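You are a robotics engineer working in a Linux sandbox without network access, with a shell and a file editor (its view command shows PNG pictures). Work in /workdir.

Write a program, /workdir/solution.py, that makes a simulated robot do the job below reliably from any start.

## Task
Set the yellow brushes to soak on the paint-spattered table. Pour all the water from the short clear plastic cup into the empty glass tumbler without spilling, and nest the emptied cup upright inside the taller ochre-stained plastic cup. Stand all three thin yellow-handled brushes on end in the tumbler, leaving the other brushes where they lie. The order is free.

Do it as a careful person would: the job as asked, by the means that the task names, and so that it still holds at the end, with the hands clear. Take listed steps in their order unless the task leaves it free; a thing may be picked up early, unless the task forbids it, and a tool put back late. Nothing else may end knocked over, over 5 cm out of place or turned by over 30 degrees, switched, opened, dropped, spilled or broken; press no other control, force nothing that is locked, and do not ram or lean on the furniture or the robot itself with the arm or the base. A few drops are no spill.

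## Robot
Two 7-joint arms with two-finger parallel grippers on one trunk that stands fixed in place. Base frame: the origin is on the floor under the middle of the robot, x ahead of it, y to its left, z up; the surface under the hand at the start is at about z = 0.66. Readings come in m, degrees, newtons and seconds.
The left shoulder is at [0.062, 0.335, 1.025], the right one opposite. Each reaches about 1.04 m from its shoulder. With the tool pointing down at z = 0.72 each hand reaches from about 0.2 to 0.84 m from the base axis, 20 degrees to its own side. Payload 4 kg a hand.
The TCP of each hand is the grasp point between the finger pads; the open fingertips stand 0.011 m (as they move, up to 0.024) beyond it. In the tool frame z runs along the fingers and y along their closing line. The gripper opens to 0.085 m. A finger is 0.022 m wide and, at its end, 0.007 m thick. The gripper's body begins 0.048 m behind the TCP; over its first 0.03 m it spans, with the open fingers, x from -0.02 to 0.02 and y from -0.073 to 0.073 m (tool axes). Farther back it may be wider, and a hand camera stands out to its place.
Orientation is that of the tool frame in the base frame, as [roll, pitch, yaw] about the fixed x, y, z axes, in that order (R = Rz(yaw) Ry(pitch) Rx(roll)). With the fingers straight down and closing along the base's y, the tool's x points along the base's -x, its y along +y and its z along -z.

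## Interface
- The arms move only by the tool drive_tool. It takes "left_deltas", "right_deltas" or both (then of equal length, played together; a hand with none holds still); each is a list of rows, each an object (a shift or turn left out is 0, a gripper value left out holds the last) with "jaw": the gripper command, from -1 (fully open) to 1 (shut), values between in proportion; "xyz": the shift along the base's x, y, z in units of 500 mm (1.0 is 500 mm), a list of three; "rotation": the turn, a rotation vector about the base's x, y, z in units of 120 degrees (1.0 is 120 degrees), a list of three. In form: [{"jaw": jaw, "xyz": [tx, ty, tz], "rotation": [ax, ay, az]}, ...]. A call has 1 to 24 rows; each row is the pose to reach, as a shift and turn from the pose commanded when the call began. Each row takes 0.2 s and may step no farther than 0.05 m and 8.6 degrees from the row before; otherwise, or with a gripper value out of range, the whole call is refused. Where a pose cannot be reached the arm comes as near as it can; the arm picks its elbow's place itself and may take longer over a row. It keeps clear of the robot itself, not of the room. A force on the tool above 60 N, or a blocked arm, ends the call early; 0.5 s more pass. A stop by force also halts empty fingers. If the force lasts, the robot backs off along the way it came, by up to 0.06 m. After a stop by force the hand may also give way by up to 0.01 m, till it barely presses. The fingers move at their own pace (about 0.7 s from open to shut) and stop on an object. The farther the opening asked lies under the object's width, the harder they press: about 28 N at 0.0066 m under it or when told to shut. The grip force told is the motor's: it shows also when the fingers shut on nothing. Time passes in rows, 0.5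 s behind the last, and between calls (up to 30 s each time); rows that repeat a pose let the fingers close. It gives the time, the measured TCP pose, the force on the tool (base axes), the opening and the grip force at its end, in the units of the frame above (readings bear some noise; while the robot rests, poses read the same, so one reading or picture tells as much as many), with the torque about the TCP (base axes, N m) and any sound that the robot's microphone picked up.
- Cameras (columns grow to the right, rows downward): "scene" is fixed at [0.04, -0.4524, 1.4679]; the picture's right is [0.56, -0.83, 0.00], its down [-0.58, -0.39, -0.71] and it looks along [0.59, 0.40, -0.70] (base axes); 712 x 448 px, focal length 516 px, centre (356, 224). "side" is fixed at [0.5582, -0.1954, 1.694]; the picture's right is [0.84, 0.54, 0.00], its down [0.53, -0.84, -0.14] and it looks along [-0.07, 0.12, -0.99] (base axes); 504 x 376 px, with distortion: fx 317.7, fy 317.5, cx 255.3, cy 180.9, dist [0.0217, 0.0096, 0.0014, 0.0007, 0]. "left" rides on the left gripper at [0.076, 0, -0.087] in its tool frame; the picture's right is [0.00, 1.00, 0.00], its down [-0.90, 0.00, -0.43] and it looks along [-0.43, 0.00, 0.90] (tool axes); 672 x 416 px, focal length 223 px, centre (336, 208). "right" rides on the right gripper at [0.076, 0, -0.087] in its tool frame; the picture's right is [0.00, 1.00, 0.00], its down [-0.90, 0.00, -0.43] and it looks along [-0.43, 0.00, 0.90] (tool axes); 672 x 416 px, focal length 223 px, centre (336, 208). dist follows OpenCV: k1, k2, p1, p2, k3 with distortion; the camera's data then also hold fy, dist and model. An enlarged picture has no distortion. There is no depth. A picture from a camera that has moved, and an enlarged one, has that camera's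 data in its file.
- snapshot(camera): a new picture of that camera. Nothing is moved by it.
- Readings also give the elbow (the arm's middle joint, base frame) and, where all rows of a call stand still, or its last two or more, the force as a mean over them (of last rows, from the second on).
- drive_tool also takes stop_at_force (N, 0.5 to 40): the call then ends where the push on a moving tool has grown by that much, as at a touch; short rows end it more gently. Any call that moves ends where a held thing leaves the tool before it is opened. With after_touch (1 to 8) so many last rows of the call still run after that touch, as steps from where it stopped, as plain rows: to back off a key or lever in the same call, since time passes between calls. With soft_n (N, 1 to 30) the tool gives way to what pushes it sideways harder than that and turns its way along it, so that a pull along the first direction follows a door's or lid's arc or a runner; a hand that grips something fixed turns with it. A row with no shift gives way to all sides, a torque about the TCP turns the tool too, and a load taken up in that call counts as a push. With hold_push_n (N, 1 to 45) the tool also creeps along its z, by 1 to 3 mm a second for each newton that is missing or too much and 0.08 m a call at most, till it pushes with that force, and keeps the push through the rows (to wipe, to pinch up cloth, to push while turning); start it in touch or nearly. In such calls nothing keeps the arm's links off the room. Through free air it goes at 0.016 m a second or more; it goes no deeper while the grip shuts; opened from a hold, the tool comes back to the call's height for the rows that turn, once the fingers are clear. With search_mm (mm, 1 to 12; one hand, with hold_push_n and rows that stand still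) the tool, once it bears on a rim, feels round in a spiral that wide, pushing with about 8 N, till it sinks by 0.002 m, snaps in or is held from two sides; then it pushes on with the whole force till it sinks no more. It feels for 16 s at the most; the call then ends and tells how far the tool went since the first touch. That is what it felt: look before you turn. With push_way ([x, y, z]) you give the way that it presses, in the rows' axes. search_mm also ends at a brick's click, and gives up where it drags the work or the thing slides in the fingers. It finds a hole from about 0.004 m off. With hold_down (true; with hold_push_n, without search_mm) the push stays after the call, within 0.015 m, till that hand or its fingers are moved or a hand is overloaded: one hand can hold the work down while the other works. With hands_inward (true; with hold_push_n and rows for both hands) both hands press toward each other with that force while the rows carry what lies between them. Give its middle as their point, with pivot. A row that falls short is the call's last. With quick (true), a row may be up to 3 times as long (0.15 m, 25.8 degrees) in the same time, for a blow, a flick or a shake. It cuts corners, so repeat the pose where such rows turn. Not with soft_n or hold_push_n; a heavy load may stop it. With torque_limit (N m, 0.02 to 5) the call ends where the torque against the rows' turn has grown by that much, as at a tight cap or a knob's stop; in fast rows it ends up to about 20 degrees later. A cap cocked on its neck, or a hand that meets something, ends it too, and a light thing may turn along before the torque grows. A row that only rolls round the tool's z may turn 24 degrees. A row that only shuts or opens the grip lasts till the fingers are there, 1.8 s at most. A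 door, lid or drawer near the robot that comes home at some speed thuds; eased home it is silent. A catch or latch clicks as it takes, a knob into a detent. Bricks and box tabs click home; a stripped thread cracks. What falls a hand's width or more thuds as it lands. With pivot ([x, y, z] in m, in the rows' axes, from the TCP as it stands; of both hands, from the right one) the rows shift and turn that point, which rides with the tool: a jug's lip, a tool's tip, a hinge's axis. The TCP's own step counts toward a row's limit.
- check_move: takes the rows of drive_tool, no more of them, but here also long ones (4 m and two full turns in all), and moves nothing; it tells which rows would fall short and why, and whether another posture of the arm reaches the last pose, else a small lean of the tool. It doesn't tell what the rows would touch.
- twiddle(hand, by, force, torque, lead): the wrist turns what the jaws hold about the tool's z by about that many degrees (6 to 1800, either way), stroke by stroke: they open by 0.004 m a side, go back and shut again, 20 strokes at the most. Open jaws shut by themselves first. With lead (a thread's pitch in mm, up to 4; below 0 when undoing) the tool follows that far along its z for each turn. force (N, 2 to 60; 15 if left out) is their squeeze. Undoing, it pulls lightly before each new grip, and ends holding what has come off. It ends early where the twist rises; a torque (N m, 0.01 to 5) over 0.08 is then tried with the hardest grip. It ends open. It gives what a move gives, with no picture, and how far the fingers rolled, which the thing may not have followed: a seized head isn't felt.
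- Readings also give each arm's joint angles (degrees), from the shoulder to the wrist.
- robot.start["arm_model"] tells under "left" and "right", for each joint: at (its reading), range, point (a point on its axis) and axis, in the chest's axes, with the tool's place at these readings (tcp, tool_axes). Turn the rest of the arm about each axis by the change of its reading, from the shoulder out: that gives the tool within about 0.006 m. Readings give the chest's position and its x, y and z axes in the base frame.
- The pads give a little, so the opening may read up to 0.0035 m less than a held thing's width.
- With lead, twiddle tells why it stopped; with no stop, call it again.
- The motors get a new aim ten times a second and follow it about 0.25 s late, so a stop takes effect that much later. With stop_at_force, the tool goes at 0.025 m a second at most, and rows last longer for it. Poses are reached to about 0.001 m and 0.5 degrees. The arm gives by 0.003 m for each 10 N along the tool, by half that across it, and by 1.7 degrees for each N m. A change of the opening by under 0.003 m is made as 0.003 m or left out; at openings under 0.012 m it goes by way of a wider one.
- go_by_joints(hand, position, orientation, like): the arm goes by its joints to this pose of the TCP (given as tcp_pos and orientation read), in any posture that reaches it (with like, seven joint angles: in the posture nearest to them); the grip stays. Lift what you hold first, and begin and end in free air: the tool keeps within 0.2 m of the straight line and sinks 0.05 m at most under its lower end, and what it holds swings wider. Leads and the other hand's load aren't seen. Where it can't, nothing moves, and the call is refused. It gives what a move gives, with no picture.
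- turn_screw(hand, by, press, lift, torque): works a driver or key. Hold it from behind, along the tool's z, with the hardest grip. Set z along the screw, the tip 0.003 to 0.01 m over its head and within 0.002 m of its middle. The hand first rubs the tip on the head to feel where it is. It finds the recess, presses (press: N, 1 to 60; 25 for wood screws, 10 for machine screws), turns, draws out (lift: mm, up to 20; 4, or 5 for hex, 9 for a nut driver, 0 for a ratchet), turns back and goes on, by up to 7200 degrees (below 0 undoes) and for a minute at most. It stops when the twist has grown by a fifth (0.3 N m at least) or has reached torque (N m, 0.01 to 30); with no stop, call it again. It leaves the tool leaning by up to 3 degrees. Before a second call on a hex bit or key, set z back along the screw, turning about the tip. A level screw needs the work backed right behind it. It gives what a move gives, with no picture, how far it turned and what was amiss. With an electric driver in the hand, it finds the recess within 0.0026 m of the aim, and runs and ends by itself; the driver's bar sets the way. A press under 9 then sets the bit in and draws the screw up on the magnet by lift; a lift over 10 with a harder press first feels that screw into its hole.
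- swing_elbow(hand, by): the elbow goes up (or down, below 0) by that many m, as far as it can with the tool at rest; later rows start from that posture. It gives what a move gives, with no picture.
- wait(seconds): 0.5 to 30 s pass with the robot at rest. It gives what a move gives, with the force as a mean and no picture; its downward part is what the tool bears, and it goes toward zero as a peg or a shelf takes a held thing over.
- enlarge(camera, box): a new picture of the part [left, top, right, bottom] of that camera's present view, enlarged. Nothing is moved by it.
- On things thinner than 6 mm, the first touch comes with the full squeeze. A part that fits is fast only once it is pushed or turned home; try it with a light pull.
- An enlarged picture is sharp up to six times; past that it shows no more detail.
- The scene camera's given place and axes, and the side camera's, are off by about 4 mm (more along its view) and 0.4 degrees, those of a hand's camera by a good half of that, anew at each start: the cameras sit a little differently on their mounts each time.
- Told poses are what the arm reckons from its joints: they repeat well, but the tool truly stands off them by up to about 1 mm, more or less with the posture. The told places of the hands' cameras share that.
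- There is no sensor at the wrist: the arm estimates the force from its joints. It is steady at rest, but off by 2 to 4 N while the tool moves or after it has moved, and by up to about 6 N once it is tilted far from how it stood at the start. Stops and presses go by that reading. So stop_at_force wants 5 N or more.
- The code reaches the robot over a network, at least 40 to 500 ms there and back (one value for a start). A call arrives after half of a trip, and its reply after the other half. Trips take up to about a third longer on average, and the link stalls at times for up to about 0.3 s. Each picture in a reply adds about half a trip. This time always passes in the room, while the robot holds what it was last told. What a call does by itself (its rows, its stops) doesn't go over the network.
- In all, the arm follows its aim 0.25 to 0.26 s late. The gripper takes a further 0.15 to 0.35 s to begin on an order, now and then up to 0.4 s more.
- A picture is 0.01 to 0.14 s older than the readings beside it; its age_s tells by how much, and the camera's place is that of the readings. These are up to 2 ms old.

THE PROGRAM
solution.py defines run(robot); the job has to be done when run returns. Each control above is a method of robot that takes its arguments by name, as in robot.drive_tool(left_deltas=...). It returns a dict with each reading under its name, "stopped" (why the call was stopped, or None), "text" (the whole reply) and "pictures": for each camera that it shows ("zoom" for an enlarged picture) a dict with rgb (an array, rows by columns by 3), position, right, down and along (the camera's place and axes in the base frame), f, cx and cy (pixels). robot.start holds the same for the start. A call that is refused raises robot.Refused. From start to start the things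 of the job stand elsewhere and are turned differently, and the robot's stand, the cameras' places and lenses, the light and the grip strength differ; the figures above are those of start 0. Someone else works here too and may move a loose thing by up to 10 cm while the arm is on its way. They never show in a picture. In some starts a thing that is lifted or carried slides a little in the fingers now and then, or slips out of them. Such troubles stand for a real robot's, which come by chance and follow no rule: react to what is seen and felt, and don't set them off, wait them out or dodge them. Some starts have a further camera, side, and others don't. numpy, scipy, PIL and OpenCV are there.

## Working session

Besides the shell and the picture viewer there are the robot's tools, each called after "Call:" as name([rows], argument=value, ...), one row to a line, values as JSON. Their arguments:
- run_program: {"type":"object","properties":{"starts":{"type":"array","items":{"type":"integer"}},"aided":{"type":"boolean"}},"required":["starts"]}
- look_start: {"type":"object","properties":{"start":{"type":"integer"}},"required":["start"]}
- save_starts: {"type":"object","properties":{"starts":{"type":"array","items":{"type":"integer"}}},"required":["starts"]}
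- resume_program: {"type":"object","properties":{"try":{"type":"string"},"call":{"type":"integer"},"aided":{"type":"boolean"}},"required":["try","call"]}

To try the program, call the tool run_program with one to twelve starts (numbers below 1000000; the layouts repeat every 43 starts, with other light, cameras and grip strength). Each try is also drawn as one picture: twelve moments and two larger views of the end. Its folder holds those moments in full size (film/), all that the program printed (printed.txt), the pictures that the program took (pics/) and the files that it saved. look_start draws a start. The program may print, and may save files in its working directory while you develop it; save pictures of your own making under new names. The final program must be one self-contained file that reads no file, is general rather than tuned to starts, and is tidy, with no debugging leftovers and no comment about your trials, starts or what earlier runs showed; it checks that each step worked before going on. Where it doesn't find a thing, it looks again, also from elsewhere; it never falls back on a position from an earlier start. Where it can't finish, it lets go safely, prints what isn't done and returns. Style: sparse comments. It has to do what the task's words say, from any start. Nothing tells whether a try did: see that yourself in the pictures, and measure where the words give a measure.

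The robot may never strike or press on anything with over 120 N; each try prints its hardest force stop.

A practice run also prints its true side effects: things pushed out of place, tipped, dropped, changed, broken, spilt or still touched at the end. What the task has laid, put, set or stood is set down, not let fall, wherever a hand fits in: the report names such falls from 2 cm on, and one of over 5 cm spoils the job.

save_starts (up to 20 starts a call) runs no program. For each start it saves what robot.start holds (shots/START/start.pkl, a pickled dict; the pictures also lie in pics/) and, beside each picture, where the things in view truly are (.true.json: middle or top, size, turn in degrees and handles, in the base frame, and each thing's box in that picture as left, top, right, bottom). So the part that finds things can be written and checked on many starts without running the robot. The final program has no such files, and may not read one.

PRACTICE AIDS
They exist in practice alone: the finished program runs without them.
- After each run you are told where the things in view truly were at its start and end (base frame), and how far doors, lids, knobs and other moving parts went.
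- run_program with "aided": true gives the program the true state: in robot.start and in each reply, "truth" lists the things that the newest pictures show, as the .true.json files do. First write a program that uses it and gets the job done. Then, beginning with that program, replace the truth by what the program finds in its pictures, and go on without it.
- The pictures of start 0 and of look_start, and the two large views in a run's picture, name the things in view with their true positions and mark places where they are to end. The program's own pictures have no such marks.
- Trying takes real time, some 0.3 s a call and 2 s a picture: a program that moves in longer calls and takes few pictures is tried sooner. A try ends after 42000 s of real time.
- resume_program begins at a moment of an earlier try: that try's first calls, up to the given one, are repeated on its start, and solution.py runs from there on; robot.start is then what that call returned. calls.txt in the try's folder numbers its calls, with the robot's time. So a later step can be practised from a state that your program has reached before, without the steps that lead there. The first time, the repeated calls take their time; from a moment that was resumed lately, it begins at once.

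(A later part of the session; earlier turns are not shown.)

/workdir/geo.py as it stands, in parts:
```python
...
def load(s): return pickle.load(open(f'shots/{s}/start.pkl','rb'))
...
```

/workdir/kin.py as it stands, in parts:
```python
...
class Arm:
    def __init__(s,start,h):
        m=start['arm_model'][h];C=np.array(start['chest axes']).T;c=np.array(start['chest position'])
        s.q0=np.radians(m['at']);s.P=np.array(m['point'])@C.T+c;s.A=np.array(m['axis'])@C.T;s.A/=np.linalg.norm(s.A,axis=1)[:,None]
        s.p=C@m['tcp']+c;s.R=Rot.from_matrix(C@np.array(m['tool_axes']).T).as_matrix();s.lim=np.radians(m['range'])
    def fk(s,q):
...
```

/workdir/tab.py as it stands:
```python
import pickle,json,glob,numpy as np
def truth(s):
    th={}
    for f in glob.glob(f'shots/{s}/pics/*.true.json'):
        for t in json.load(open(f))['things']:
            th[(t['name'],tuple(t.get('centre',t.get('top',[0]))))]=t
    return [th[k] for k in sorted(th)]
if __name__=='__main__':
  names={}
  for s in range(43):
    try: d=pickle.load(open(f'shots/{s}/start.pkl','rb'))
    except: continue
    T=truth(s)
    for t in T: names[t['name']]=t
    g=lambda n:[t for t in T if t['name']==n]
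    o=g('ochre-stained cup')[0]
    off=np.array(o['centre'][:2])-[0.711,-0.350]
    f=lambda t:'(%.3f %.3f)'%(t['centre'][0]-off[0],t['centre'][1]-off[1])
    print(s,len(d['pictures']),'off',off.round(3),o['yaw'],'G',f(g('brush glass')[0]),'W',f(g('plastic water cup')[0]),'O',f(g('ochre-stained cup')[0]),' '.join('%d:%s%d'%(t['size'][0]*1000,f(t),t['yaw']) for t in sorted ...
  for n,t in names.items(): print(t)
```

View /workdir/v/a.png

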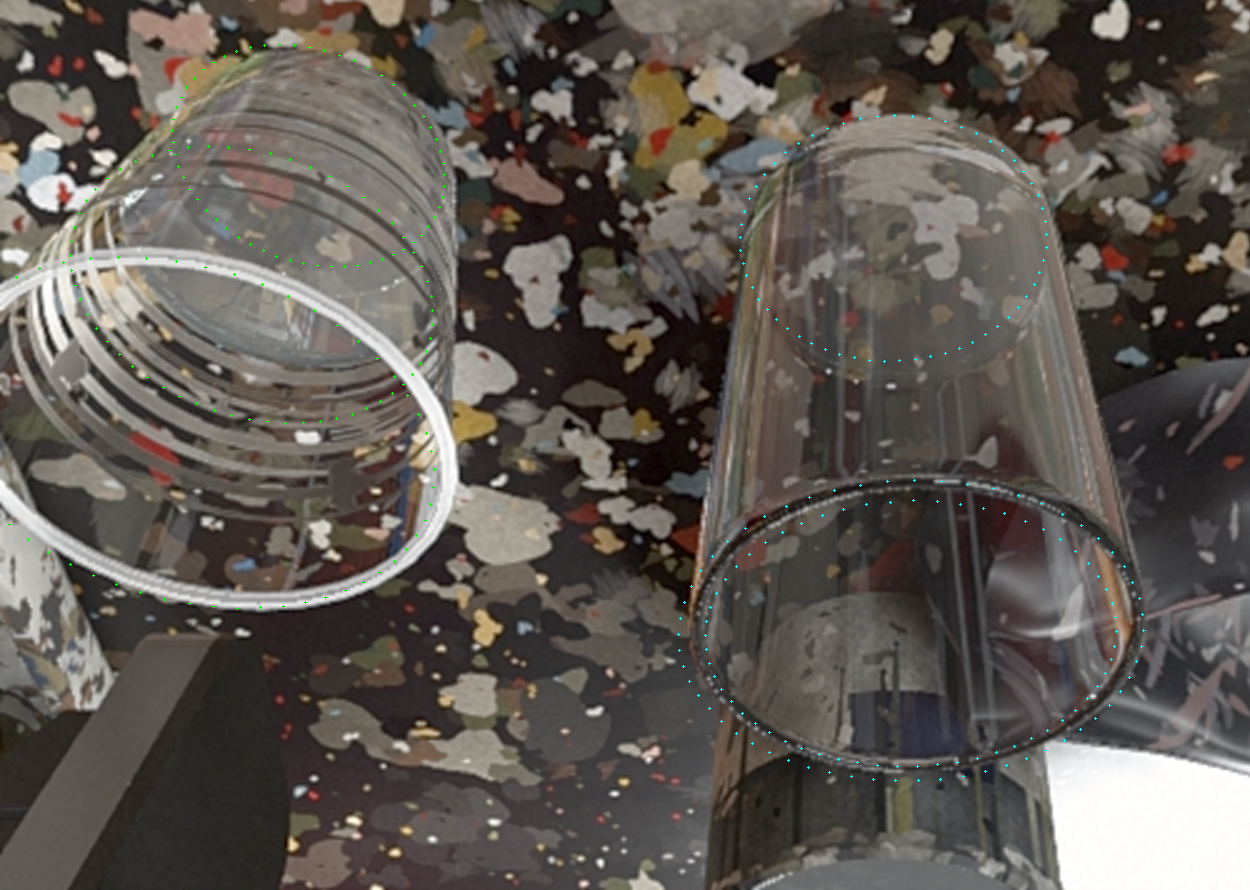

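```bash
cd /workdir; mkdir -p src; cat > src/a_core.py <<'E'
"""Pour the cup into the tumbler, nest the cup, and stand the yellow brushes in the water."""
import itertools

import cv2
import numpy as np
from scipy import ndimage, optimize
from scipy.spatial.transform import Rotation

UP = np.array([0.0, 0.0, 1.0])
TABLE_Z = 0.66
# Vessels: foot radius, rim radius, height.
CUP = (0.025, 0.037, 0.078)
GLASS = (0.031, 0.035, 0.100)
OCHRE = (0.029, 0.042, 0.113)
OCHRE_RIM_Z = 0.852
OPEN = 0.085


class Failed(Exception):
    pass


# ---------------------------------------------------------------- poses

def unit(v):
    return v / (np.linalg.norm(v, axis=-1, keepdims=True) + 1e-12)


def heading(angle):
    return np.array([np.cos(angle), np.sin(angle), 0.0])


def turn(axis, angle):
    """Rotation matrices about a unit axis, for one angle or an array of them."""
    k = np.cross(np.eye(3), axis)
    angle = np.asarray(angle, float)[..., None, None]
    return np.eye(3) + np.sin(angle) * k + (1 - np.cos(angle)) * (k @ k)


def pose(point, axes):
    point, axes = np.asarray(point, float), np.asarray(axes, float)
    out = np.zeros(np.broadcast_shapes(point.shape[:-1], axes.shape[:-2]) + (4, 4))
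    out[..., :3, :3], out[..., :3, 3], out[..., 3, 3] = axes, point, 1
    return out


def aim(azimuth, pitch):
    """Tool axes that point along the azimuth, pitched down, with the camera uppermost."""
    return turn(UP, azimuth) @ turn([0, 1, 0], pitch) @ np.array([[0, 0, 1], [0, -1, 0], [1, 0, 0]])


def shifted(frame, by):
    out = frame.copy()
    out[..., :3, 3] += by
    return out


def carry(frame, points):
    """Points (n, 3) given in one or many frames, in those frames' parent."""
    return points @ np.swapaxes(frame[..., :3, :3], -1, -2) + frame[..., None, :3, 3]


def rotvec(matrix):
    return Rotation.from_matrix(matrix.reshape(-1, 3, 3)).as_rotvec().reshape(matrix.shape[:-1])


def gap(a, b):
    """Shift and rotation vector that lead from pose a to pose b."""
    return b[..., :3, 3] - a[..., :3, 3], rotvec(b[..., :3, :3] @ np.swapaxes(a[..., :3, :3], -1, -2))


def line(a, b, steps):
    """Poses on the straight way from a (left out) to b."""
    shift, spin = gap(a, b)
    t = np.arange(1, steps + 1)[:, None] / steps
    return pose(a[:3, 3] + t * shift, Rotation.from_rotvec(t * spin).as_matrix() @ a[:3, :3])


def through(poses, steps):
    return np.concatenate([poses[0][None]] + [line(a, b, steps) for a, b in zip(poses, poses[1:])])


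# ---------------------------------------------------------------- shapes

def tip_depth(opening):
    """How far the fingertips stand beyond the TCP."""
    return 0.93 * np.sqrt(0.0572 ** 2 - (opening / 2 - 0.005) ** 2) - 0.029


def hand_balls(opening):
    """Balls (x, y, z, radius) that cover the hand and wrist, in the tool frame."""
    h, tip = opening / 2, tip_depth(opening)
    low, high = np.array([0, h + 0.018, tip - 0.052, 0.019]), np.array([0, 0.052 + 0.05 * h, -0.07 - 0.4 * h, 0.02])
    side = [(s * x, h + y, tip - z, r) for s in (-1, 1) for x, y, z, r in
            ((0.0075, 0.0035, 0.0035, 0.005), (0.007, 0.005, 0.015, 0.006), (0.005, 0.007, 0.029, 0.008))]
    side += [low, (low + high) / 2, high, (0, 0.018, -0.078, 0.028), (-0.042, 0.008, -0.1, 0.021),
             (-0.042, 0.008, -0.116, 0.021), (0.06, 0.025, -0.162, 0.034)]
    middle = [(0.079, 0, -0.103, 0.026), (0, 0, -0.108, 0.044), (0, 0, -0.14, 0.052), (0, 0, -0.18, 0.058),
              (0, 0, -0.22, 0.06), (0, 0, -0.26, 0.064), (0, 0, -0.31, 0.082)]
    return np.vstack([side, np.array(side) * [1, -1, 1, 1], middle])


def vessel_balls(size):
    """Small balls over a vessel's wall; its frame lies at the middle of its foot."""
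    foot, rim, height = size
    return np.array([(*((foot + t * (rim - foot) - 0.002) * heading(a)[:2]), 0.002 + t * (height - 0.004), 0.002)
                     for t in (0, 0.33, 0.67, 1) for a in np.arange(12) * np.pi / 6])


def rod_balls(a, b, radius, count):
    return np.c_[np.linspace(a, b, count), np.full(count, radius)]


def moved(frame, balls):
    return np.c_[carry(frame, balls[:, :3]), balls[:, 3]]


def box(frame, *bounds):
    bounds = np.reshape(bounds, (3, 2))
    middle, half = bounds.mean(1), np.diff(bounds)[:, 0] / 2

    def distance(p):
        d = np.abs((p - frame[:3, 3]) @ frame[:3, :3] - middle) - half
        return np.linalg.norm(np.maximum(d, 0), axis=-1) + np.minimum(d.max(-1), 0)
    return distance


def rod(a, b, radius):
    def distance(p):
        t = np.clip((p - a) @ (b - a) / ((b - a) @ (b - a)), 0, 1)
        return np.linalg.norm(p - a - t[..., None] * (b - a), axis=-1) - radius
    return distance


def vessel(foot_point, size):
    foot, rim, height = size

    def distance(p):
        p = p - foot_point
        out = np.hypot(p[..., 0], p[..., 1]) - foot - (rim - foot) * np.clip(p[..., 2] / height, 0, 1)
        above = p[..., 2] - height
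        return np.hypot(np.maximum(out, 0), np.maximum(above, 0)) + np.minimum(np.maximum(out, above), 0)
    return distance


def furniture(table):
    """Keep-out zones round the table. Its frame lies at the free corner: x runs along the
    front edge toward the easel, and y points away from the wall."""
    def at(*p):
        return carry(table, np.array([p]))[0]
    return [
        box(table, 0, 0.6, -0.48, 0, 0, TABLE_Z - 0.008),
        box(table, -0.005, 0.51, -0.48, -0.338, 0, 0.746),  # paint pots
        box(table, 0.286, 0.446, -0.44, -0.314, 0.7, 0.845),  # basket
        box(table, 0.256, 0.49, -0.455, -0.292, 0.842, 0.848),  # card
        rod(at(0.217, -0.34, 0.849), at(0.44, -0.39, 0.849), 0.005),  # brush on the card
        box(table, 0.365, 0.49, -0.145, 0.02, 0, 0.708),  # rag
        vessel(at(0.479, -0.145, TABLE_Z), (0.058, 0.058, 0.075)),  # mug
        box(table, -2, 2, -1, -0.47, 0, 3),  # wall
        box(table, -0.32, 0.19, -1, -0.44, 0.965, 3),  # panels
        box(table, 0.19, 1, -1, -0.432, 1.0, 3),
        box(table, 0.245, 1, -1, -0.432, 0.875, 3),
        rod(at(-0.045, -0.235, 0.5), at(-0.094, -0.404, 1.19), 0.025),  # maulstick
        box(table, 0.53, 1, -1, 2, 0, 0.77),  # easel
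        box(table, 0.55, 1, -0.125, 2, 0, 1.0),
        box(table, 0.59, 1, -0.125, 2, 0, 1.8),
        box(table, -2, -0.46, -1, 0.7, 0, 0.9),  # workbench
        box(table, -2, -0.55, -1, 0.1, 0, 1.6),
    ]


def clearance(centres, radii, obstacles):
    """Least distance between balls and obstacles, over the last axis of the balls."""
    return np.min([(distance(centres) - radii).min(-1) for distance in obstacles], axis=0)


def swept(poses, balls, obstacles):
    return clearance(carry(poses, balls[:, :3]), balls[:, 3], obstacles)


class Arm:
    """Kinematics for batches of postures."""

    def __init__(self, start, hand):
        model = start["arm_model"][hand]
        chest, origin = np.array(start["chest axes"]).T, np.array(start["chest position"])
        self.zero = np.radians(model["at"])
        self.limits = np.radians(model["range"]).T
        self.points = np.array(model["point"]) @ chest.T + origin
        self.axes = unit(np.array(model["axis"]) @ chest.T)
        tool_axes = Rotation.from_matrix(chest @ np.array(model["tool_axes"]).T).as_matrix()
        self.tool = pose(chest @ model["tcp"] + origin, tool_axes)

    def forward(self, q):
        """Tool pose, joint points and joint axes."""
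        frame, points, axes = pose(np.zeros(q.shape[:-1] + (3,)), np.eye(3)), [], []
        for i, (point, axis) in enumerate(zip(self.points, self.axes)):
            points.append(frame[..., :3, :3] @ point + frame[..., :3, 3])
            axes.append(frame[..., :3, :3] @ axis)
            spin = turn(axis, q[..., i] - self.zero[i])
            frame = frame @ pose(point - spin @ point, spin)
        return frame @ self.tool, np.stack(points, -2), np.stack(axes, -2)

    def solve(self, q, goal, rounds):
        """Least-squares steps toward the goal, as the arm itself takes them."""
        for _ in range(rounds):
            tool, points, axes = self.forward(q)
            jacobian = np.concatenate([np.cross(axes, tool[..., None, :3, 3] - points), axes], -1)
            error = np.concatenate(gap(tool, goal), -1)[..., None]
            square = np.swapaxes(jacobian, -1, -2) @ jacobian + 1e-4 * np.eye(6)
            step = (jacobian @ np.linalg.solve(square, error))[..., 0]
            q = q + step / np.maximum(1, np.abs(step).max(-1, keepdims=True) / 0.5)
        return q

    def follow(self, q, paths):
        """Postures (n, steps, 7) along the paths, and whether each path is reached throughout."""
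        postures = []
        for k in range(paths.shape[1]):
            q = self.solve(q, paths[:, k], 3)
            postures.append(q)
        postures = np.stack(postures, 1)
        shift, spin = gap(self.forward(postures)[0], paths)
        return postures, (np.abs(shift).max((1, 2)) < 0.001) & (np.abs(spin).max((1, 2)) < 0.01)

    def slack(self, q):
        return np.minimum(q - self.limits[0], self.limits[1] - q).min(-1)

    def links(self, q):
        """Ball centres along the upper arm and the forearm."""
        points = self.forward(q)[1]
        shoulder, elbow, wrist = (points[..., i, None, :] for i in (1, 3, 5))
        return np.concatenate([shoulder + np.linspace(0.4, 1, 5)[:, None] * (elbow - shoulder),
                               elbow + np.linspace(0.2, 0.8, 4)[:, None] * (wrist - elbow)], -2)
E
cat > study1.py <<'E'
exec(open('src/a_core.py').read())
from geo import *
def scene(s):
    T=frame(s);table=T@pose([-0.21,0.435,0],np.eye(3))
    g=lambda n:np.array([t for t in truth(s) if t['name']==n][0]['centre'])
    G,W,O=g('brush glass'),g('plastic water cup'),g('ochre-stained cup');G[2]=W[2]=0.66;O[2]=0.739
    return table,G,W,O
if __name__=='__main__':
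  for s in (0,1,3,6,11,16,19,26,29,32,18):
    table,G,W,O=scene(s);a0=np.arctan2(table[1,0],table[0,0])
    obs=furniture(table)+[vessel(G,GLASS),vessel(O,OCHRE)]
    print('start',s)
    for zg in (0.035,0.045,0.055):
      for b in (10,20,30,40,50,60):
        row=[]
        for a in range(-60,46,15):
            R=aim(a0+np.radians(a),np.radians(b));g=pose(W+UP*zg,R)
            row.append(swept(through([shifted(g,-0.07*R[:,2]),g],5),hand_balls(0.080),obs).min())
        if max(row)>0.0: print(zg,b,' '.join('%4d'%(1000*x) for x in row))
E
python3 study1.py
```

```text
start 0
start 1
start 3
start 6
0.035 20  -35  -20   -8    7  -42  -76  -46 -112
0.035 30  -35  -21  -10    5  -20  -58  -24  -93
0.035 40  -34  -21  -11    2    4  -17  -29  -66
0.045 10  -35  -20   -8    8  -55  -66  -69 -124
0.045 20  -35  -20   -9    7  -40  -77  -38 -112
0.045 30  -35  -21  -10    5  -18  -58  -24  -93
0.045 40  -30  -22  -12    2    4  -15  -33  -66
0.045 50  -23  -22  -13   -1    0  -15  -21  -63
0.055 10  -35  -21   -8    8  -53  -68  -59 -124
0.055 20  -36  -21   -9    7  -37  -79  -38 -112
0.055 30  -32  -22  -11    4  -15  -57  -24  -93
0.055 40  -24  -22  -12    1    4  -14  -35  -76
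0.055 50  -18  -21  -13   -1    0  -15  -21  -63
start 11
0.035 20  -32  -19   -6   10  -40  -81  -44 -109
0.035 30  -33  -20   -8    8  -20  -64  -22  -90
0.035 40  -32  -20  -10    5   10  -22  -26  -63
0.035 50  -28  -20  -12    1    1  -12  -22  -60
0.045 10  -31  -20   -5    8  -53  -69  -69 -122
0.045 20  -32  -20   -6   10  -37  -83  -36 -109
0.045 30  -33  -20   -8    7  -17  -64  -22  -90
0.045 40  -30  -20  -10    4   10  -20  -30  -66
0.045 50  -25  -21  -12    1    5   -9  -17  -60
0.045 60  -19  -19  -14   -2    0  -11  -17  -29
0.055 10  -32  -20   -6   11  -51  -72  -59 -122
0.055 20  -33  -20   -7    9  -35  -85  -36 -109
0.055 30  -32  -20   -8    7  -15  -63  -22  -90
0.055 40  -26  -21  -10    4   10  -19  -32  -76
0.055 50  -22  -21  -12    0    6   -9  -17  -60
0.055 60  -15  -18  -14   -3    1  -11  -20  -33
start 16
start 19
start 26
start 29
start 32
0.035 20  -48  -41  -26  -15    1  -69  -26  -68
0.035 40  -33  -37  -28  -18   -3   10   -9  -42
0.035 50  -24  -30  -28  -19   -7    8   -2  -28
0.035 60  -13  -22  -26  -19  -10    0   -8  -31
0.045 20  -45  -42  -27  -15    1  -68  -16  -68
0.045 40  -25  -34  -28  -18   -4   10   -8  -47
0.045 50  -18  -26  -27  -19   -7    8   -2  -29
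0.055 20  -38  -41  -27  -16    0  -66  -13  -68
0.055 40  -23  -28  -28  -18   -4    9   -3  -51
0.055 50  -14  -23  -23  -20   -7    7  -10  -29
start 18
0.035 60  -13   -1    0   -9  -19  -42  -55  -55
0.045 50  -22   -8    0   -8  -16  -38  -51  -68
0.045 60   -8    1    0  -13  -18  -38  -49  -49
0.055 50  -16   -5    3   -8  -16  -37  -52  -68
0.055 60   -2    0    0  -14  -17  -33  -51  -51
```

```bash
cd /workdir; python3 - <<'E'
s=open('src/a_core.py').read()
s=s.replace("""        box(table, -0.005, 0.51, -0.48, -0.338, 0, 0.746),  # paint pots
        box(table, 0.286, 0.446, -0.44, -0.314, 0.7, 0.845),  # basket
""","""        box(table, -0.005, 0.51, -0.48, -0.342, 0, 0.695),  # trays
        box(table, 0, 0.51, -0.48, -0.352, 0, 0.746),  # paint pots
        box(table, 0.286, 0.446, -0.44, -0.315, 0.739, 0.845),  # basket
""")
open('src/a_core.py','w').write(s)
E
cat >> study1.py <<'E'
E
python3 - <<'E'
exec(open('/workdir/study1.py').read().split("if __name__")[0])
for s in (0,1,3,16,19,26,29,18):
    table,G,W,O=scene(s);a0=np.arctan2(table[1,0],table[0,0])
    obs=furniture(table)+[vessel(G,GLASS),vessel(O,OCHRE)]
    res=[]
    for zg in (0.035,0.045,0.055):
      for b in range(10,91,10):
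       for roll in (0,180):
        for a in range(-120,46,5):
            R=aim(a0+np.radians(a),np.radians(b))@turn(UP,np.radians(roll));g=pose(W+UP*zg,R)
            P=through([shifted(g,-0.07*R[:,2]),g],5);B=hand_balls(0.080)
            C=carry(P,B[:,:3]);D=np.array([(o(C)-B[:,3]).min(0) for o in obs])
            i,j=np.unravel_index(D.argmin(),D.shape)
            res.append((round(D.min()*1000,1),zg,b,roll,a,int(i),B[j].round(3).tolist()))
    res.sort(reverse=True);print('start',s)
    for r in res[:4]+[r for r in res if r[2]<=40][:2]:print('  ',r)
E
```

```text
start 0
   (np.float64(11.7), 0.035, 30, 0, -10, 18, [0.0, -0.058, -0.039, 0.019])
   (np.float64(9.5), 0.045, 30, 180, -10, 3, [0.0, -0.058, -0.039, 0.019])
   (np.float64(9.5), 0.045, 30, 0, -10, 3, [0.0, 0.058, -0.039, 0.019])
   (np.float64(9.1), 0.035, 40, 180, -10, 3, [0.0, -0.058, -0.039, 0.019])
   (np.float64(11.7), 0.035, 30, 0, -10, 18, [0.0, -0.058, -0.039, 0.019])
   (np.float64(9.5), 0.045, 30, 180, -10, 3, [0.0, -0.058, -0.039, 0.019])
start 1
   (np.float64(4.2), 0.045, 70, 180, -60, 18, [0.0, 0.058, -0.039, 0.019])
   (np.float64(3.5), 0.055, 70, 180, -70, 18, [0.079, 0.0, -0.103, 0.026])
   (np.float64(3.2), 0.055, 70, 180, -65, 4, [-0.042, -0.008, -0.1, 0.021])
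   (np.float64(2.8), 0.045, 70, 180, -65, 18, [0.079, 0.0, -0.103, 0.026])
   (np.float64(2.6), 0.035, 40, 180, 0, 3, [0.0, -0.058, -0.039, 0.019])
   (np.float64(2.3), 0.035, 40, 180, -5, 18, [0.0, 0.058, -0.039, 0.019])
start 3
   (np.float64(4.6), 0.045, 70, 180, -120, 18, [0.0, -0.058, -0.039, 0.019])
   (np.float64(3.9), 0.045, 70, 180, -50, 18, [0.079, 0.0, -0.103, 0.026])
   (np.float64(3.2), 0.055, 70, 180, -115, 4, [-0.042, 0.008, -0.1, 0.021])
   (np.float64(2.7), 0.055, 70, 180, -120, 4, [-0.042, 0.008, -0.1, 0.021])
   (np.float64(-3.0), 0.035, 40, 180, 5, 12, [0.0, 0.0, -0.31, 0.082])
   (np.float64(-3.0), 0.035, 40, 0, 5, 12, [0.0, 0.0, -0.31, 0.082])
start 16
   (np.float64(6.7), 0.045, 80, 180, -50, 4, [-0.042, -0.008, -0.1, 0.021])
   (np.float64(6.7), 0.045, 80, 180, -85, 4, [-0.042, -0.008, -0.1, 0.021])
   (np.float64(6.7), 0.045, 80, 180, -90, 18, [0.079, 0.0, -0.103, 0.026])
   (np.float64(6.7), 0.045, 80, 180, -95, 4, [-0.042, 0.008, -0.1, 0.021])
   (np.float64(-9.3), 0.035, 30, 180, 0, 18, [0.0, 0.058, -0.039, 0.019])
   (np.float64(-9.3), 0.035, 30, 0, 0, 18, [0.0, -0.058, -0.039, 0.019])
start 19
   (np.float64(6.5), 0.055, 70, 180, -70, 18, [0.079, 0.0, -0.103, 0.026])
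   (np.float64(4.8), 0.055, 70, 180, -65, 18, [0.0, 0.056, -0.062, 0.02])
   (np.float64(4.2), 0.035, 80, 180, -60, 4, [-0.042, -0.008, -0.1, 0.021])
   (np.float64(4.2), 0.035, 80, 180, -65, 4, [-0.042, -0.008, -0.1, 0.021])
   (np.float64(4.0), 0.035, 30, 0, -5, 18, [0.0, -0.058, -0.039, 0.019])
   (np.float64(3.6), 0.045, 30, 180, -5, 18, [0.0, 0.058, -0.039, 0.019])
start 26
   (np.float64(14.4), 0.045, 20, 0, -15, 18, [0.0, -0.058, -0.039, 0.019])
   (np.float64(14.0), 0.035, 20, 0, -15, 1, [0.0, 0.058, -0.039, 0.019])
   (np.float64(13.0), 0.035, 30, 0, -10, 1, [0.0, 0.058, -0.039, 0.019])
   (np.float64(12.5), 0.035, 30, 0, -15, 18, [0.0, -0.058, -0.039, 0.019])
   (np.float64(14.4), 0.045, 20, 0, -15, 18, [0.0, -0.058, -0.039, 0.019])
   (np.float64(14.0), 0.035, 20, 0, -15, 1, [0.0, 0.058, -0.039, 0.019])
start 29
   (np.float64(6.0), 0.055, 70, 180, -70, 18, [0.079, 0.0, -0.103, 0.026])
   (np.float64(5.6), 0.055, 70, 180, -65, 18, [0.0, 0.056, -0.062, 0.02])
   (np.float64(4.2), 0.035, 80, 180, -60, 4, [-0.042, -0.008, -0.1, 0.021])
   (np.float64(4.2), 0.035, 80, 180, -65, 4, [-0.042, -0.008, -0.1, 0.021])
   (np.float64(3.8), 0.035, 30, 0, -5, 18, [0.0, -0.058, -0.039, 0.019])
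   (np.float64(3.4), 0.045, 30, 180, -5, 18, [0.0, 0.058, -0.039, 0.019])
start 18
   (np.float64(19.0), 0.035, 70, 180, -110, 7, [0.079, 0.0, -0.103, 0.026])
   (np.float64(17.0), 0.045, 70, 180, -110, 4, [-0.042, 0.008, -0.116, 0.021])
   (np.float64(16.6), 0.045, 70, 180, -105, 18, [0.079, 0.0, -0.103, 0.026])
   (np.float64(16.4), 0.045, 70, 180, -115, 4, [-0.042, 0.008, -0.116, 0.021])
   (np.float64(0.8), 0.035, 20, 0, -5, 12, [0.0, 0.0, -0.31, 0.082])
   (np.float64(0.3), 0.045, 10, 0, -10, 18, [0.0, -0.058, -0.039, 0.019])
```

```bash
cd /workdir; cat > src/b_hand.py <<'E'


# ---------------------------------------------------------------- moving

LINK_RADII = np.array([0.07, 0.07, 0.075, 0.08, 0.09, 0.075, 0.07, 0.07, 0.07])
NO_BALLS = np.zeros((0, 4))


class Hand:
    """One arm: its readings, its plans and its moves."""

    def __init__(self, robot, name):
        self.robot, self.name = robot, name
        self.arm = Arm(robot.start, name)
        self.random = np.random.default_rng(1)
        self.load = NO_BALLS
        self.read(robot.start)

    def read(self, reply):
        self.reply = reply
        self.q = np.radians(reply[self.name + "_joint angles"])
        axes = Rotation.from_euler("xyz", reply[self.name + "_orientation"], degrees=True).as_matrix()
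        self.pose = pose(reply[self.name + "_tcp_pos"], axes)
        self.opening = reply[self.name + "_grip_width"]
        return reply["stopped"]

    def picture(self, box=None):
        if box is None:
            return self.robot.snapshot(camera=self.name)["pictures"][self.name]
        return self.robot.enlarge(camera=self.name, box=box)["pictures"]["zoom"]

    def body(self):
        """This arm as obstacles for the other one."""
        _, shoulder, _, elbow, _, wrist, _ = self.arm.forward(self.q)[1]
        flange, tcp = carry(self.pose, np.array([[0.02, 0, -0.15], [0, 0, -0.04]]))
        return [rod(shoulder, elbow, 0.08), rod(elbow, wrist, 0.08), rod(wrist, flange, 0.08), rod(flange, tcp, 0.1)]

    def room(self, q, balls, obstacles):
        """Clearance of the hand and the links in these postures."""
        return np.minimum(swept(self.arm.forward(q)[0], balls, obstacles),
                          clearance(self.arm.links(q), LINK_RADII, obstacles))

    def rate(self, q, paths, obstacles):
        """Follows each path from its posture. Gives the postures and a cost, infinite where it can't be done."""
        postures, reached = self.arm.follow(q, paths)
        slack = self.arm.slack(postures).min(1)
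        free = clearance(self.arm.links(postures), LINK_RADII, obstacles).min(1)
        travel = np.abs(np.diff(postures, axis=1)).sum(1).max(1)
        cost = 4 * np.maximum(0, 0.4 - slack) + 25 * np.maximum(0, 0.05 - free) + 0.1 * travel
        return postures, np.where(reached & (slack > 0.09) & (free > 0), cost, np.inf)

    def options(self, paths, costs, obstacles, seeds=8):
        """Ways to follow the tool paths, as (path number, postures), the cheapest first."""
        index = np.repeat(np.arange(len(paths)), seeds)
        q = self.q + self.random.normal(size=(len(index), 7)) * [0.4, 0.3, 0.5, 0.2, 0.6, 0.2, 1.8]
        q[::seeds] = self.q
        q = (self.arm.solve(q, paths[index, 0], 25) + np.pi) % (2 * np.pi) - np.pi
        points = self.arm.forward(q)[1]
        usable = (self.arm.slack(q) > 0.09) & (points[:, 3, 2] > points[:, 1, 2] + 0.1)
        usable &= q[:, 1] * self.arm.zero[1] > 0
        index, q = index[usable], q[usable]
        if not len(index):
            return []
        postures, cost = self.rate(q, paths[index], obstacles)
        cost = cost + np.asarray(costs)[index] + np.abs(q - self.q) @ [0.2, 0.2, 0.2, 0.1, 0.2, 0.2, 0.03]
        return [(index[k], postures[k]) for k in np.argsort(cost) if np.isfinite(cost[k])]

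    def route(self, goal, obstacles):
        """Postures to pass on the way to the goal posture, or None."""
        balls = np.vstack([hand_balls(self.opening), self.load])
        need = min(0.025, self.room(np.array([self.q, goal]), balls, obstacles).min() - 0.002)
        t = np.linspace(0, 1, 20)[:, None]
        for count, spread in ((1, 0), (150, 0.2), (300, 0.4), (500, 0.6)):
            via = self.q + self.random.uniform(0.2, 0.8, (count, 1)) * (goal - self.q)
            via = (via + spread * self.random.normal(size=(count, 7)))[:, None]
            q = np.concatenate([self.q + t * (via - self.q), via + t * (goal - via)], 1)
            good = (self.room(q, balls, obstacles).min(1) > need) & (self.arm.slack(via[:, 0]) > 0.03)
            if good.any():
                tcp = self.arm.forward(q)[0][..., :3, 3]
                length = np.linalg.norm(np.diff(tcp, axis=1), axis=-1).sum(1)
                length += 0.1 * np.linalg.norm(np.diff(q, axis=1), axis=-1).sum(1)
                return [via[np.argmin(np.where(good, length, np.inf)), 0], goal] if spread else [goal]
        return None

    def travel(self, route):
        """Goes by the joints, in hops short enough to keep to the planned line."""
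        for goal in route:
            start = self.q
            hops = int(np.ceil((np.abs(goal - start) / [0.6, 0.6, 0.6, 0.6, 0.8, 0.8, 1.5]).max()))
            for k in range(1, hops + 1):
                q = start + (goal - start) * k / hops
                tool = self.arm.forward(q)[0]
                stop = self.read(self.robot.go_by_joints(
                    hand=self.name, position=tool[:3, 3].tolist(), like=np.degrees(q).tolist(),
                    orientation=Rotation.from_matrix(tool[:3, :3]).as_euler("xyz", degrees=True).tolist()))
                if stop:
                    raise Failed(stop)

    def begin(self, paths, costs, obstacles, seeds=8):
        """Takes the hand to the start of the best of the paths and tells which it is."""
        for index, postures in self.options(paths, costs, obstacles, seeds)[:12]:
            route = self.route(postures[0], obstacles)
            if route is not None:
                self.travel(route)
                return index
        raise Failed("no way for the arm")

    def send(self, poses, opening=None, **extra):
        shift, spin = gap(self.pose, poses)
        rows = [{"xyz": (s / 0.5).tolist(), "rotation": (np.degrees(w) / 120).tolist()} for s, w in zip(shift, spin)]
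        if opening is not None:
            for row in rows:
                row["jaw"] = float(np.clip(1 - 2 * opening / OPEN, -1, 1))
        return self.read(self.robot.drive_tool(**{self.name + "_deltas": rows}, **extra))

    def drive(self, path, step=0.03, spin=6.0, **extra):
        """Follows the poses with eased rows of at most step metres and spin degrees. Tells why it stopped, if it did."""
        path = np.concatenate([self.pose[None], np.reshape(path, (-1, 4, 4))])
        shifts, spins = gap(path[:-1], path[1:])
        lengths = np.maximum(np.linalg.norm(shifts, axis=1) / step, np.degrees(np.linalg.norm(spins, axis=1)) / spin)
        marks = np.r_[0, np.cumsum(lengths + 1e-9)]
        calls = int(np.ceil(marks[-1] / 21))
        for part in range(calls):
            count = int(np.ceil(marks[-1] / calls)) + 2
            pace = np.minimum(3, np.minimum(np.arange(1, count + 1), np.arange(count, 0, -1)))
            along = (part + np.cumsum(pace) / pace.sum()) * marks[-1] / calls
            k = np.clip(np.searchsorted(marks, along) - 1, 0, len(lengths) - 1)
            t = ((along - marks[k]) / np.diff(marks)[k])[:, None]
            rows = pose(path[k, :3, 3] + t * shifts[k], Rotation.from_rotvec(t * spins[k]).as_matrix() @ path[k, :3, :3])
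            stop = self.send(rows, **extra)
            if stop:
                return stop
        return None

    def move(self, path, **settings):
        stop = self.drive(path, **settings)
        if stop:
            raise Failed(stop)

    def grip(self, opening):
        self.send(np.array([self.pose] * 3), opening)
        return self.opening


def trunk(start):
    base = np.eye(4)
    shoulders = [Arm(start, name).points[1] for name in ("left", "right")]
    return ([box(base, -0.12, 0.16, -0.48, 0.48, 0, 0.75), rod(np.array([-0.045, 0, 0.7]), np.array([-0.045, 0, 1.7]), 0.05)]
            + [rod(s * [1, 1, 0], s, 0.06) for s in shoulders])
E
cat > src/devlib.py <<'E'


import pickle
def T_of(robot,name,cam='side',reply=None):
    r=reply or robot.snapshot(camera=cam)
    t=r['truth']; t=t['things'] if isinstance(t,dict) else t
    return [x for x in t if x['name']==name]
def true_table(robot):
    o=T_of(robot,'ochre-stained cup',reply=robot.start)[0]
    return pose([*o['centre'][:2],0],turn(UP,np.radians(o['yaw']+180)))@pose([-0.21,0.435,0],np.eye(3))
def foot(t): return np.array([*t['centre'][:2],t['foot_top_z'][0]])
E
cat > src/x1.py <<'E'

def run(robot):
    table=true_table(robot);a0=np.arctan2(table[1,0],table[0,0])
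    W,G,O=[foot(T_of(robot,n,reply=robot.start)[0]) for n in('plastic water cup','brush glass','ochre-stained cup')]
    H,L=Hand(robot,'right'),Hand(robot,'left')
    def show(tag):
        t=T_of(robot,'plastic water cup','right')
        print(tag,H.reply['t'],np.degrees(H.q).round(),H.opening,H.reply['right_grasp_force'],H.reply['right_ft_force'],[{k:v for k,v in x.items() if k!='box'} for x in t],flush=True)
    # observer
    eye=carry(table,np.array([[0.25,0.2,0.98]]))[0]
    obs=furniture(table)+trunk(robot.start)+[vessel(G,GLASS),vessel(O,OCHRE)]
    L.begin(np.array([[pose(eye,aim(a0+np.radians(a),np.radians(50))@turn(UP,np.pi*k))] for a in(-80,-90,-100) for k in (0,)]),[0]*3,obs+H.body())
    print(L.reply['text'])
    obs+=L.body()
    cands=[];lean=np.radians(LEAN);taper=np.radians(7)
    for psi in range(0,360,15):
      for sg in (-1,1):
        for roll in (0,np.pi):
            out=heading(a0+np.radians(psi));tan=np.cross(UP,out)
            R=turn(tan,taper)@turn(out,sg*lean)@np.stack([-tan,-out,-UP],1)@turn(UP,roll)
            if np.linalg.det(R)<0: R=R*[-1,1,1]
            rim=W+0.078*UP+0.0355*out
            g=pose(rim-0.002*R[:,2],R)
            P=through([shifted(g,-0.05*R[:,2]),g,shifted(g,0.03*UP)],4)
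            c=swept(P,hand_balls(0.025),obs).min()
            if c>0.004: cands.append((P,c,psi,sg,roll))
    print(len(cands))
    H.grip(0.025)
    k=H.begin(np.array([c[0] for c in cands]),[-40*min(c[1],0.02) for c in cands],obs+[vessel(W,CUP)])
    P=cands[k][0];print(cands[k][1:]);show('pre')
    H.move(P[4],step=0.015);show('at')
    for o in (0.012,0.006,0.0):
        H.grip(o);show('grip %g'%o)
    L.picture([224,139,448,277])
    H.move(P[8],step=0.01);show('lift')
    L.picture([224,139,448,277])
    robot.wait(seconds=5);show('wait')
    H.move(P[4],step=0.01);show('down')
    H.grip(0.025);show('open')
    H.move(P[0]);show('back')
LEAN=25
E
cat > mk.sh <<'E'
#!/bin/bash
cd /workdir/src; cat "$@" > ../solution.py; python3 -m py_compile ../solution.py
E
chmod +x mk.sh; ./mk.sh a_core.py b_hand.py devlib.py x1.py
```

```text
(no output)
```

Call:
run_program(starts=[0], aided=true)

```text
start 0: the program crashed; ended at 0 s after 0 calls; force stops 0; side effects: none; picture: runs/005_start0/film.png
truly, at the start (base frame, m): plastic water cup middle [0.658, -0.163, 0.699], turned -135.0 degrees; brush glass middle [0.594, -0.071, 0.71], turned -135.0 degrees; ochre-stained cup middle [0.711, -0.35, 0.796], turned -135.0 degrees; fine brush middle [0.439, -0.105, 0.663], turned -136.0 degrees; fine brush middle [0.453, -0.196, 0.663], turned 23.0 degrees; fine brush middle [0.533, -0.237, 0.663], turned 26.0 degrees; waterfall panel middle [0.571, -0.522, 1.274], turned -135.0 degrees; pale lily slat middle [0.672, 0.261, 0.981], turned -45.0 degrees; square-headed lily slat middle [0.612, 0.321, 0.982], turned -45.0 degrees; grape slat middle [0.734, 0.198, 0.98], turned -45.0 degrees; coppered lily slat middle [0.554, 0.378, 0.979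], turned -45.0 degrees; oval painted panel middle [0.834, -0.258, 1.15], turned -135.0 degrees; water lily slat middle [0.498, 0.434, 0.979], turned -45.0 degrees; fine brush middle [0.745, -0.216, 0.849], turned 32.0 degrees; dark green pot lid middle [0.547, -0.437, 0.736], turned -137.0 degrees; red ochre pot lid middle [0.589, -0.395, 0.736], turned -134.0 degrees
truly, at the end (base frame, m): plastic water cup middle [0.658, -0.163, 0.699], turned -135.0 degrees; brush glass middle [0.594, -0.071, 0.71], turned -135.0 degrees; ochre-stained cup middle [0.711, -0.35, 0.796], turned -135.0 degrees; fine brush middle [0.439, -0.105, 0.663], turned -136.0 degrees; fine brush middle [0.453, -0.196, 0.663], turned 23.0 degrees; fine brush middle [0.533, -0.237, 0.663], turned 26.0 degrees; waterfall panel middle [0.571, -0.522, 1.274], turned -135.0 degrees; pale lily slat middle [0.672, 0.261, 0.981], turned -45.0 degrees; square-headed lily slat middle [0.612, 0.321, 0.982], turned -45.0 degrees; grape slat middle [0.734, 0.198, 0.98], turned -45.0 degrees; coppered lily slat middle [0.554, 0.378, 0.979], turned -45.0 degrees; oval painted panel middle [0.834, -0.258, 1.15], turned -135.0 degrees; water lily slat middle [0.498, 0.434, 0.979], turned -45.0 degrees; fine brush middle [0.745, -0.216, 0.849], turned 32.0 degrees; dark green pot lid middle [0.547, -0.437, 0.736], turned -137.0 degrees; red ochre pot lid middle [0.589, -0.395, 0.736], turned -134.0 degrees
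Traceback (most recent call last):
  File "solution.py", line 406, in run
    L.begin(np.array([[pose(eye,aim(a0+np.radians(a),np.radians(50))@turn(UP,np.pi*k))] for a in(-80,-90,-100) for k in (0,)]),[0]*3,obs+H.body())
    ~~~~~~~^^^^^^^^^^^^^^^^^^^^^^^^^^^^^^^^^^^^^^^^^^^^^^^^^^^^^^^^^^^^^^^^^^^^^^^^^^^^^^^^^^^^^^^^^^^^^^^^^^^^^^^^^^^^^^^^^^^^^^^^^^^^^^^^^^^^^^^
  File "solution.py", line 340, in begin
    raise Failed("no way for the arm")
<run_path>.Failed: no way for the arm
```

```bash
cd /workdir; cat > mock.py <<'E'
import numpy as np,copy
from scipy.spatial.transform import Rotation
from geo import load,truth
class Refused(Exception):pass
class Mock:
    Refused=Refused
    def __init__(s,n,ns):
        s.ns=ns;s.start=load(n);s.start['truth']=truth(n);s.st={k:v for k,v in s.start.items() if k!='pictures'}
        s.arm={h:ns['Arm'](s.start,h) for h in('left','right')};s.q={h:s.arm[h].zero.copy() for h in s.arm};s.log=[];s.calls=0
    def rep(s):
        s.calls+=1
        for h in s.arm:
            T=s.arm[h].forward(s.q[h])[0]
            s.st[h+'_tcp_pos']=T[:3,3].tolist();s.st[h+'_orientation']=Rotation.from_matrix(T[:3,:3]).as_euler('xyz',degrees=True).tolist();s.st[h+'_joint angles']=np.degrees(s.q[h]).tolist()
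        d=dict(s.st);d['pictures']=dict(s.start['pictures'],zoom=s.start['pictures']['right']);return d
    def drive_tool(s,left_deltas=None,right_deltas=None,**k):
        for h,rows in(('left',left_deltas),('right',right_deltas)):
            if not rows:continue
            assert len(rows)<=24
            T=s.arm[h].forward(s.q[h])[0];last=T
            for r in rows:
                G=s.ns['pose'](T[:3,3]+0.5*np.array(r['xyz']),Rotation.from_rotvec(np.radians(120*np.array(r['rotation']))).as_matrix()@T[:3,:3])
                a,b=s.ns['gap'](last,G);assert np.linalg.norm(a)<=0.05 and np.degrees(np.linalg.norm(b))<=8.6,(a,b);last=G
                s.q[h]=s.arm[h].solve(s.q[h],G,3);s.st['t']+=0.2;s.log.append((h,s.q[h]))
                if s.arm[h].slack(s.q[h])<0.03: print('LIMIT',h,np.degrees(s.q[h]).round())
                if 'jaw' in r:s.st[h+'_grip_width']=0.0425*(1-r['jaw'])
        return s.rep()
    def go_by_joints(s,hand,position,orientation,like):
        s.q[hand]=np.radians(like);s.st['t']+=1.5;s.log.append((hand,s.q[hand]));return s.rep()
    def snapshot(s,camera):return s.rep()
    def enlarge(s,camera,box):return s.rep()
    def wait(s,seconds):return s.rep()
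if __name__=='__main__':
    import sys,runpy,time
    ns=runpy.run_path('solution.py')
    for n in sys.argv[1:]:
        t=time.time();m=Mock(int(n),ns);ns['run'](m);print('start',n,'cpu %.1f'%(time.time()-t),'calls',m.calls,'t %.0f'%m.st['t'])
E
cat > study2.py <<'E'
exec(open('src/a_core.py').read());exec(open('src/b_hand.py').read())
from mock import *
from study1 import scene
res={}
for s in (0,1,5,10,22,26,21):
    table,G,W,O=scene(s);m=Mock(s,globals());L=Hand(m,'left');H=Hand(m,'right')
    obs=furniture(table)+trunk(m.start)+H.body()
    tgt=carry(table,np.array([[0.32,-0.16,0.78]]))[0];a0=np.arctan2(table[1,0],table[0,0])
    for az in (-120,-105,-90,-75):
      for pitch in (35,50,65,80):
        for d in (0.35,0.45):
          for roll in (0,90,180,270):
            R=aim(a0+np.radians(az),np.radians(pitch))@turn(UP,np.radians(roll));P=pose(tgt-d*R[:,2],R)
            c=swept(P,hand_balls(OPEN),obs[:-4])
            o=L.options(P[None,None],[0],obs,12) if c>0.02 else []
            res.setdefault((az,pitch,d,roll),[]).append(int(np.degrees(L.arm.slack(o[0][1][0]))) if o else -1)
for k,v in res.items():
    if sum(x>0 for x in v)>=6:print(k,v)
E
time python3 study2.py
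```

```text
(-120, 65, 0.35, 0) [46, 48, 52, 47, 49, 43, 34]
(-120, 65, 0.35, 90) [28, 24, 28, 32, 35, 26, 34]
(-120, 65, 0.35, 180) [46, 48, 52, 46, 46, 43, 34]
(-120, 65, 0.35, 270) [46, 48, 52, 46, 48, 41, 34]
(-120, 65, 0.45, 0) [31, 32, 36, 32, 34, 27, 28]
(-120, 65, 0.45, 90) [28, 24, 29, 31, 33, 27, 30]
(-120, 65, 0.45, 180) [31, 32, 36, 31, 34, 27, 23]
(-120, 65, 0.45, 270) [30, 32, 36, 31, 33, 26, 39]
(-105, 50, 0.35, 0) [32, 27, -1, 35, 31, 38, 5]
(-105, 50, 0.35, 270) [32, 26, -1, 35, 31, 38, 5]
(-105, 50, 0.45, 90) [39, 35, 27, 17, 36, 44, -1]
(-105, 65, 0.35, 0) [56, 54, 48, 56, 57, 53, 24]
(-105, 65, 0.35, 90) [46, 43, 49, 55, 57, 47, 30]
(-105, 65, 0.35, 180) [33, 36, 25, 27, 24, 31, 7]
(-105, 65, 0.35, 270) [56, 54, 49, 56, 57, 54, 23]
(-105, 65, 0.45, 0) [41, 40, 44, 41, 43, 39, 16]
(-105, 65, 0.45, 90) [40, 40, 44, 41, 43, 39, 15]
(-105, 65, 0.45, 180) [33, 38, 25, 25, 23, 32, -1]
(-105, 65, 0.45, 270) [40, 40, 44, 41, 43, 39, 23]
(-105, 80, 0.35, 0) [21, 28, 30, 8, 11, -1, 38]
(-105, 80, 0.35, 90) [21, 28, 30, 8, 12, -1, 37]
(-105, 80, 0.35, 180) [20, 25, 24, 8, 11, -1, 7]
(-105, 80, 0.35, 270) [21, 28, 30, 8, 12, -1, 39]
(-90, 65, 0.35, 0) [56, 49, 46, 60, 60, 59, 15]
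(-90, 65, 0.35, 90) [56, 49, 46, 60, 60, 59, 24]
(-90, 65, 0.35, 180) [31, 13, 26, 18, 20, 27, 23]
(-90, 65, 0.35, 270) [56, 49, 46, 60, 60, 59, 23]
(-90, 65, 0.45, 0) [46, 46, -1, 45, 46, 45, 10]
(-90, 65, 0.45, 90) [46, 46, -1, 46, 46, 45, 10]
(-90, 65, 0.45, 180) [12, 13, -1, 5, 7, 12, 8]
(-90, 65, 0.45, 270) [46, 46, -1, 46, 46, 45, 6]
(-90, 80, 0.35, 0) [23, 30, 31, 13, 14, 10, 36]
(-90, 80, 0.35, 90) [24, 30, 31, 13, 14, 10, 37]
(-90, 80, 0.35, 270) [24, 30, 31, 13, 14, 10, 35]
(-75, 50, 0.35, 180) [24, 17, -1, 31, 32, 29, 14]
(-75, 50, 0.45, 270) [28, 18, -1, 27, 12, 32, 17]
(-75, 65, 0.35, 0) [56, 48, 49, 58, 56, 59, 35]
(-75, 65, 0.35, 90) [56, 49, 49, 56, 56, 59, 23]
(-75, 65, 0.35, 180) [24, 25, 29, 23, 25, 22, 28]
(-75, 65, 0.35, 270) [57, 48, 49, 57, 54, 59, 21]
(-75, 65, 0.45, 0) [46, 44, 43, 43, 42, 45, -1]
(-75, 65, 0.45, 90) [46, 47, 44, 42, 41, 44, 25]
(-75, 65, 0.45, 270) [46, 47, 44, 43, 42, 45, 15]
(-75, 80, 0.35, 0) [23, 30, 29, 11, 11, 10, 34]
(-75, 80, 0.35, 90) [23, 30, 30, 11, 11, 10, 34]
(-75, 80, 0.35, 180) [11, 15, 23, 10, 11, 8, 33]
(-75, 80, 0.35, 270) [24, 30, 30, 11, 11, 10, 34]
real	0m9.710s
user	0m9.846s
sys	0m0.056s
```

```bash
cd /workdir; python3 - <<'E'
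s=open('src/x1.py').read()
a=s.index("    eye=");b=s.index("    print(L.reply")
s=s[:a]+"""    tgt=carry(table,np.array([[0.32,-0.22,0.76]]))[0]
    obs=furniture(table)+trunk(robot.start)+[vessel(G,GLASS),vessel(O,OCHRE)]
    Rs=[aim(a0+np.radians(a),np.radians(b)) for a in(-105,) for b in (50,55,60,65)]
    L.begin(np.array([[pose(tgt-0.45*R[:,2],R)] for R in Rs]),[0,0.5,1,1.5],obs+H.body())
"""+s[b:]
open('src/x1.py','w').write(s)
E
./mk.sh a_core.py b_hand.py devlib.py x1.py; python3 mock.py 0 | cut -c1-150
```

```text
t: 0.0
left_tcp_pos: [0.4555, 0.0657, 1.119]
left_orientation: [-179.9, 0.1, 179.8]
left_ft_force: [0.0, 0.0, 0.0]
left_moment: [0.0, 0.0, 0.0]
left_grip_width: 0.0853
left_grasp_force: 0.0
left_joint angles: [23.4, 23.6, -17.4, 64.3, 6.9, 92.9, 141.2]
left_elbow: [0.2151, 0.2689, 1.4109]
right_tcp_pos: [0.4504, -0.3046, 1.1045]
right_orientation: [180.0, 0.0, 180.0]
right_ft_force: [0.0, 0.0, 0.0]
right_moment: [0.0, 0.0, 0.0]
right_grip_width: 0.0853
right_grasp_force: 0.1
right_joint angles: [-46.4, 34.4, -89.9, 82.2, 34.6, 96.3, 140.8]
right_elbow: [0.2119, -0.5061, 1.3759]
chest position: [0.0, 0.0, 1.0249]
chest axes: [[1.0, 0.0002, 0.0], [-0.0002, 1.0, 0.0], [0.0, 0.0, 1.0]]
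12
(np.float64(0.013961830461849716), 30, -1, 3.141592653589793)
pre 6.6000000000000005 [  0.  71. -66.  83.  93.  78.  84.] 0.025 0.1 [0.0, 0.0, 0.0] [{'name': 'plastic water cup', 'centre': [0.658, -0.163, 0.699],
at 7.800000000000002 [ -0.  76. -63.  81.  96.  75.  85.] 0.025 0.1 [0.0, 0.0, 0.0] [{'name': 'plastic water cup', 'centre': [0.658, -0.163, 0.699], '
grip 0.012 8.4 [ -0.  76. -63.  81.  96.  75.  85.] 0.012 0.1 [0.0, 0.0, 0.0] [{'name': 'plastic water cup', 'centre': [0.658, -0.163, 0.699], 'size':
grip 0.006 8.999999999999998 [ -0.  76. -63.  81.  96.  75.  85.] 0.005999999999999998 0.1 [0.0, 0.0, 0.0] [{'name': 'plastic water cup', 'centre': [0
grip 0 9.599999999999996 [ -0.  76. -63.  81.  96.  75.  85.] 0.0 0.1 [0.0, 0.0, 0.0] [{'name': 'plastic water cup', 'centre': [0.658, -0.163, 0.699],
lift 10.799999999999992 [ -1.  73. -65.  81.  94.  76.  87.] 0.0 0.1 [0.0, 0.0, 0.0] [{'name': 'plastic water cup', 'centre': [0.658, -0.163, 0.699], 
wait 10.799999999999992 [ -1.  73. -65.  81.  94.  76.  87.] 0.0 0.1 [0.0, 0.0, 0.0] [{'name': 'plastic water cup', 'centre': [0.658, -0.163, 0.699], 
down 11.999999999999988 [ -0.  75. -63.  81.  96.  75.  85.] 0.0 0.1 [0.0, 0.0, 0.0] [{'name': 'plastic water cup', 'centre': [0.658, -0.163, 0.699], 
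open 12.599999999999985 [ -0.  75. -63.  81.  96.  75.  85.] 0.025 0.1 [0.0, 0.0, 0.0] [{'name': 'plastic water cup', 'centre': [0.658, -0.163, 0.699]
back 13.399999999999983 [  0.  71. -66.  83.  93.  78.  84.] 0.025 0.1 [0.0, 0.0, 0.0] [{'name': 'plastic water cup', 'centre': [0.658, -0.163, 0.699]
start 0 cpu 0.7 calls 26 t 13
```

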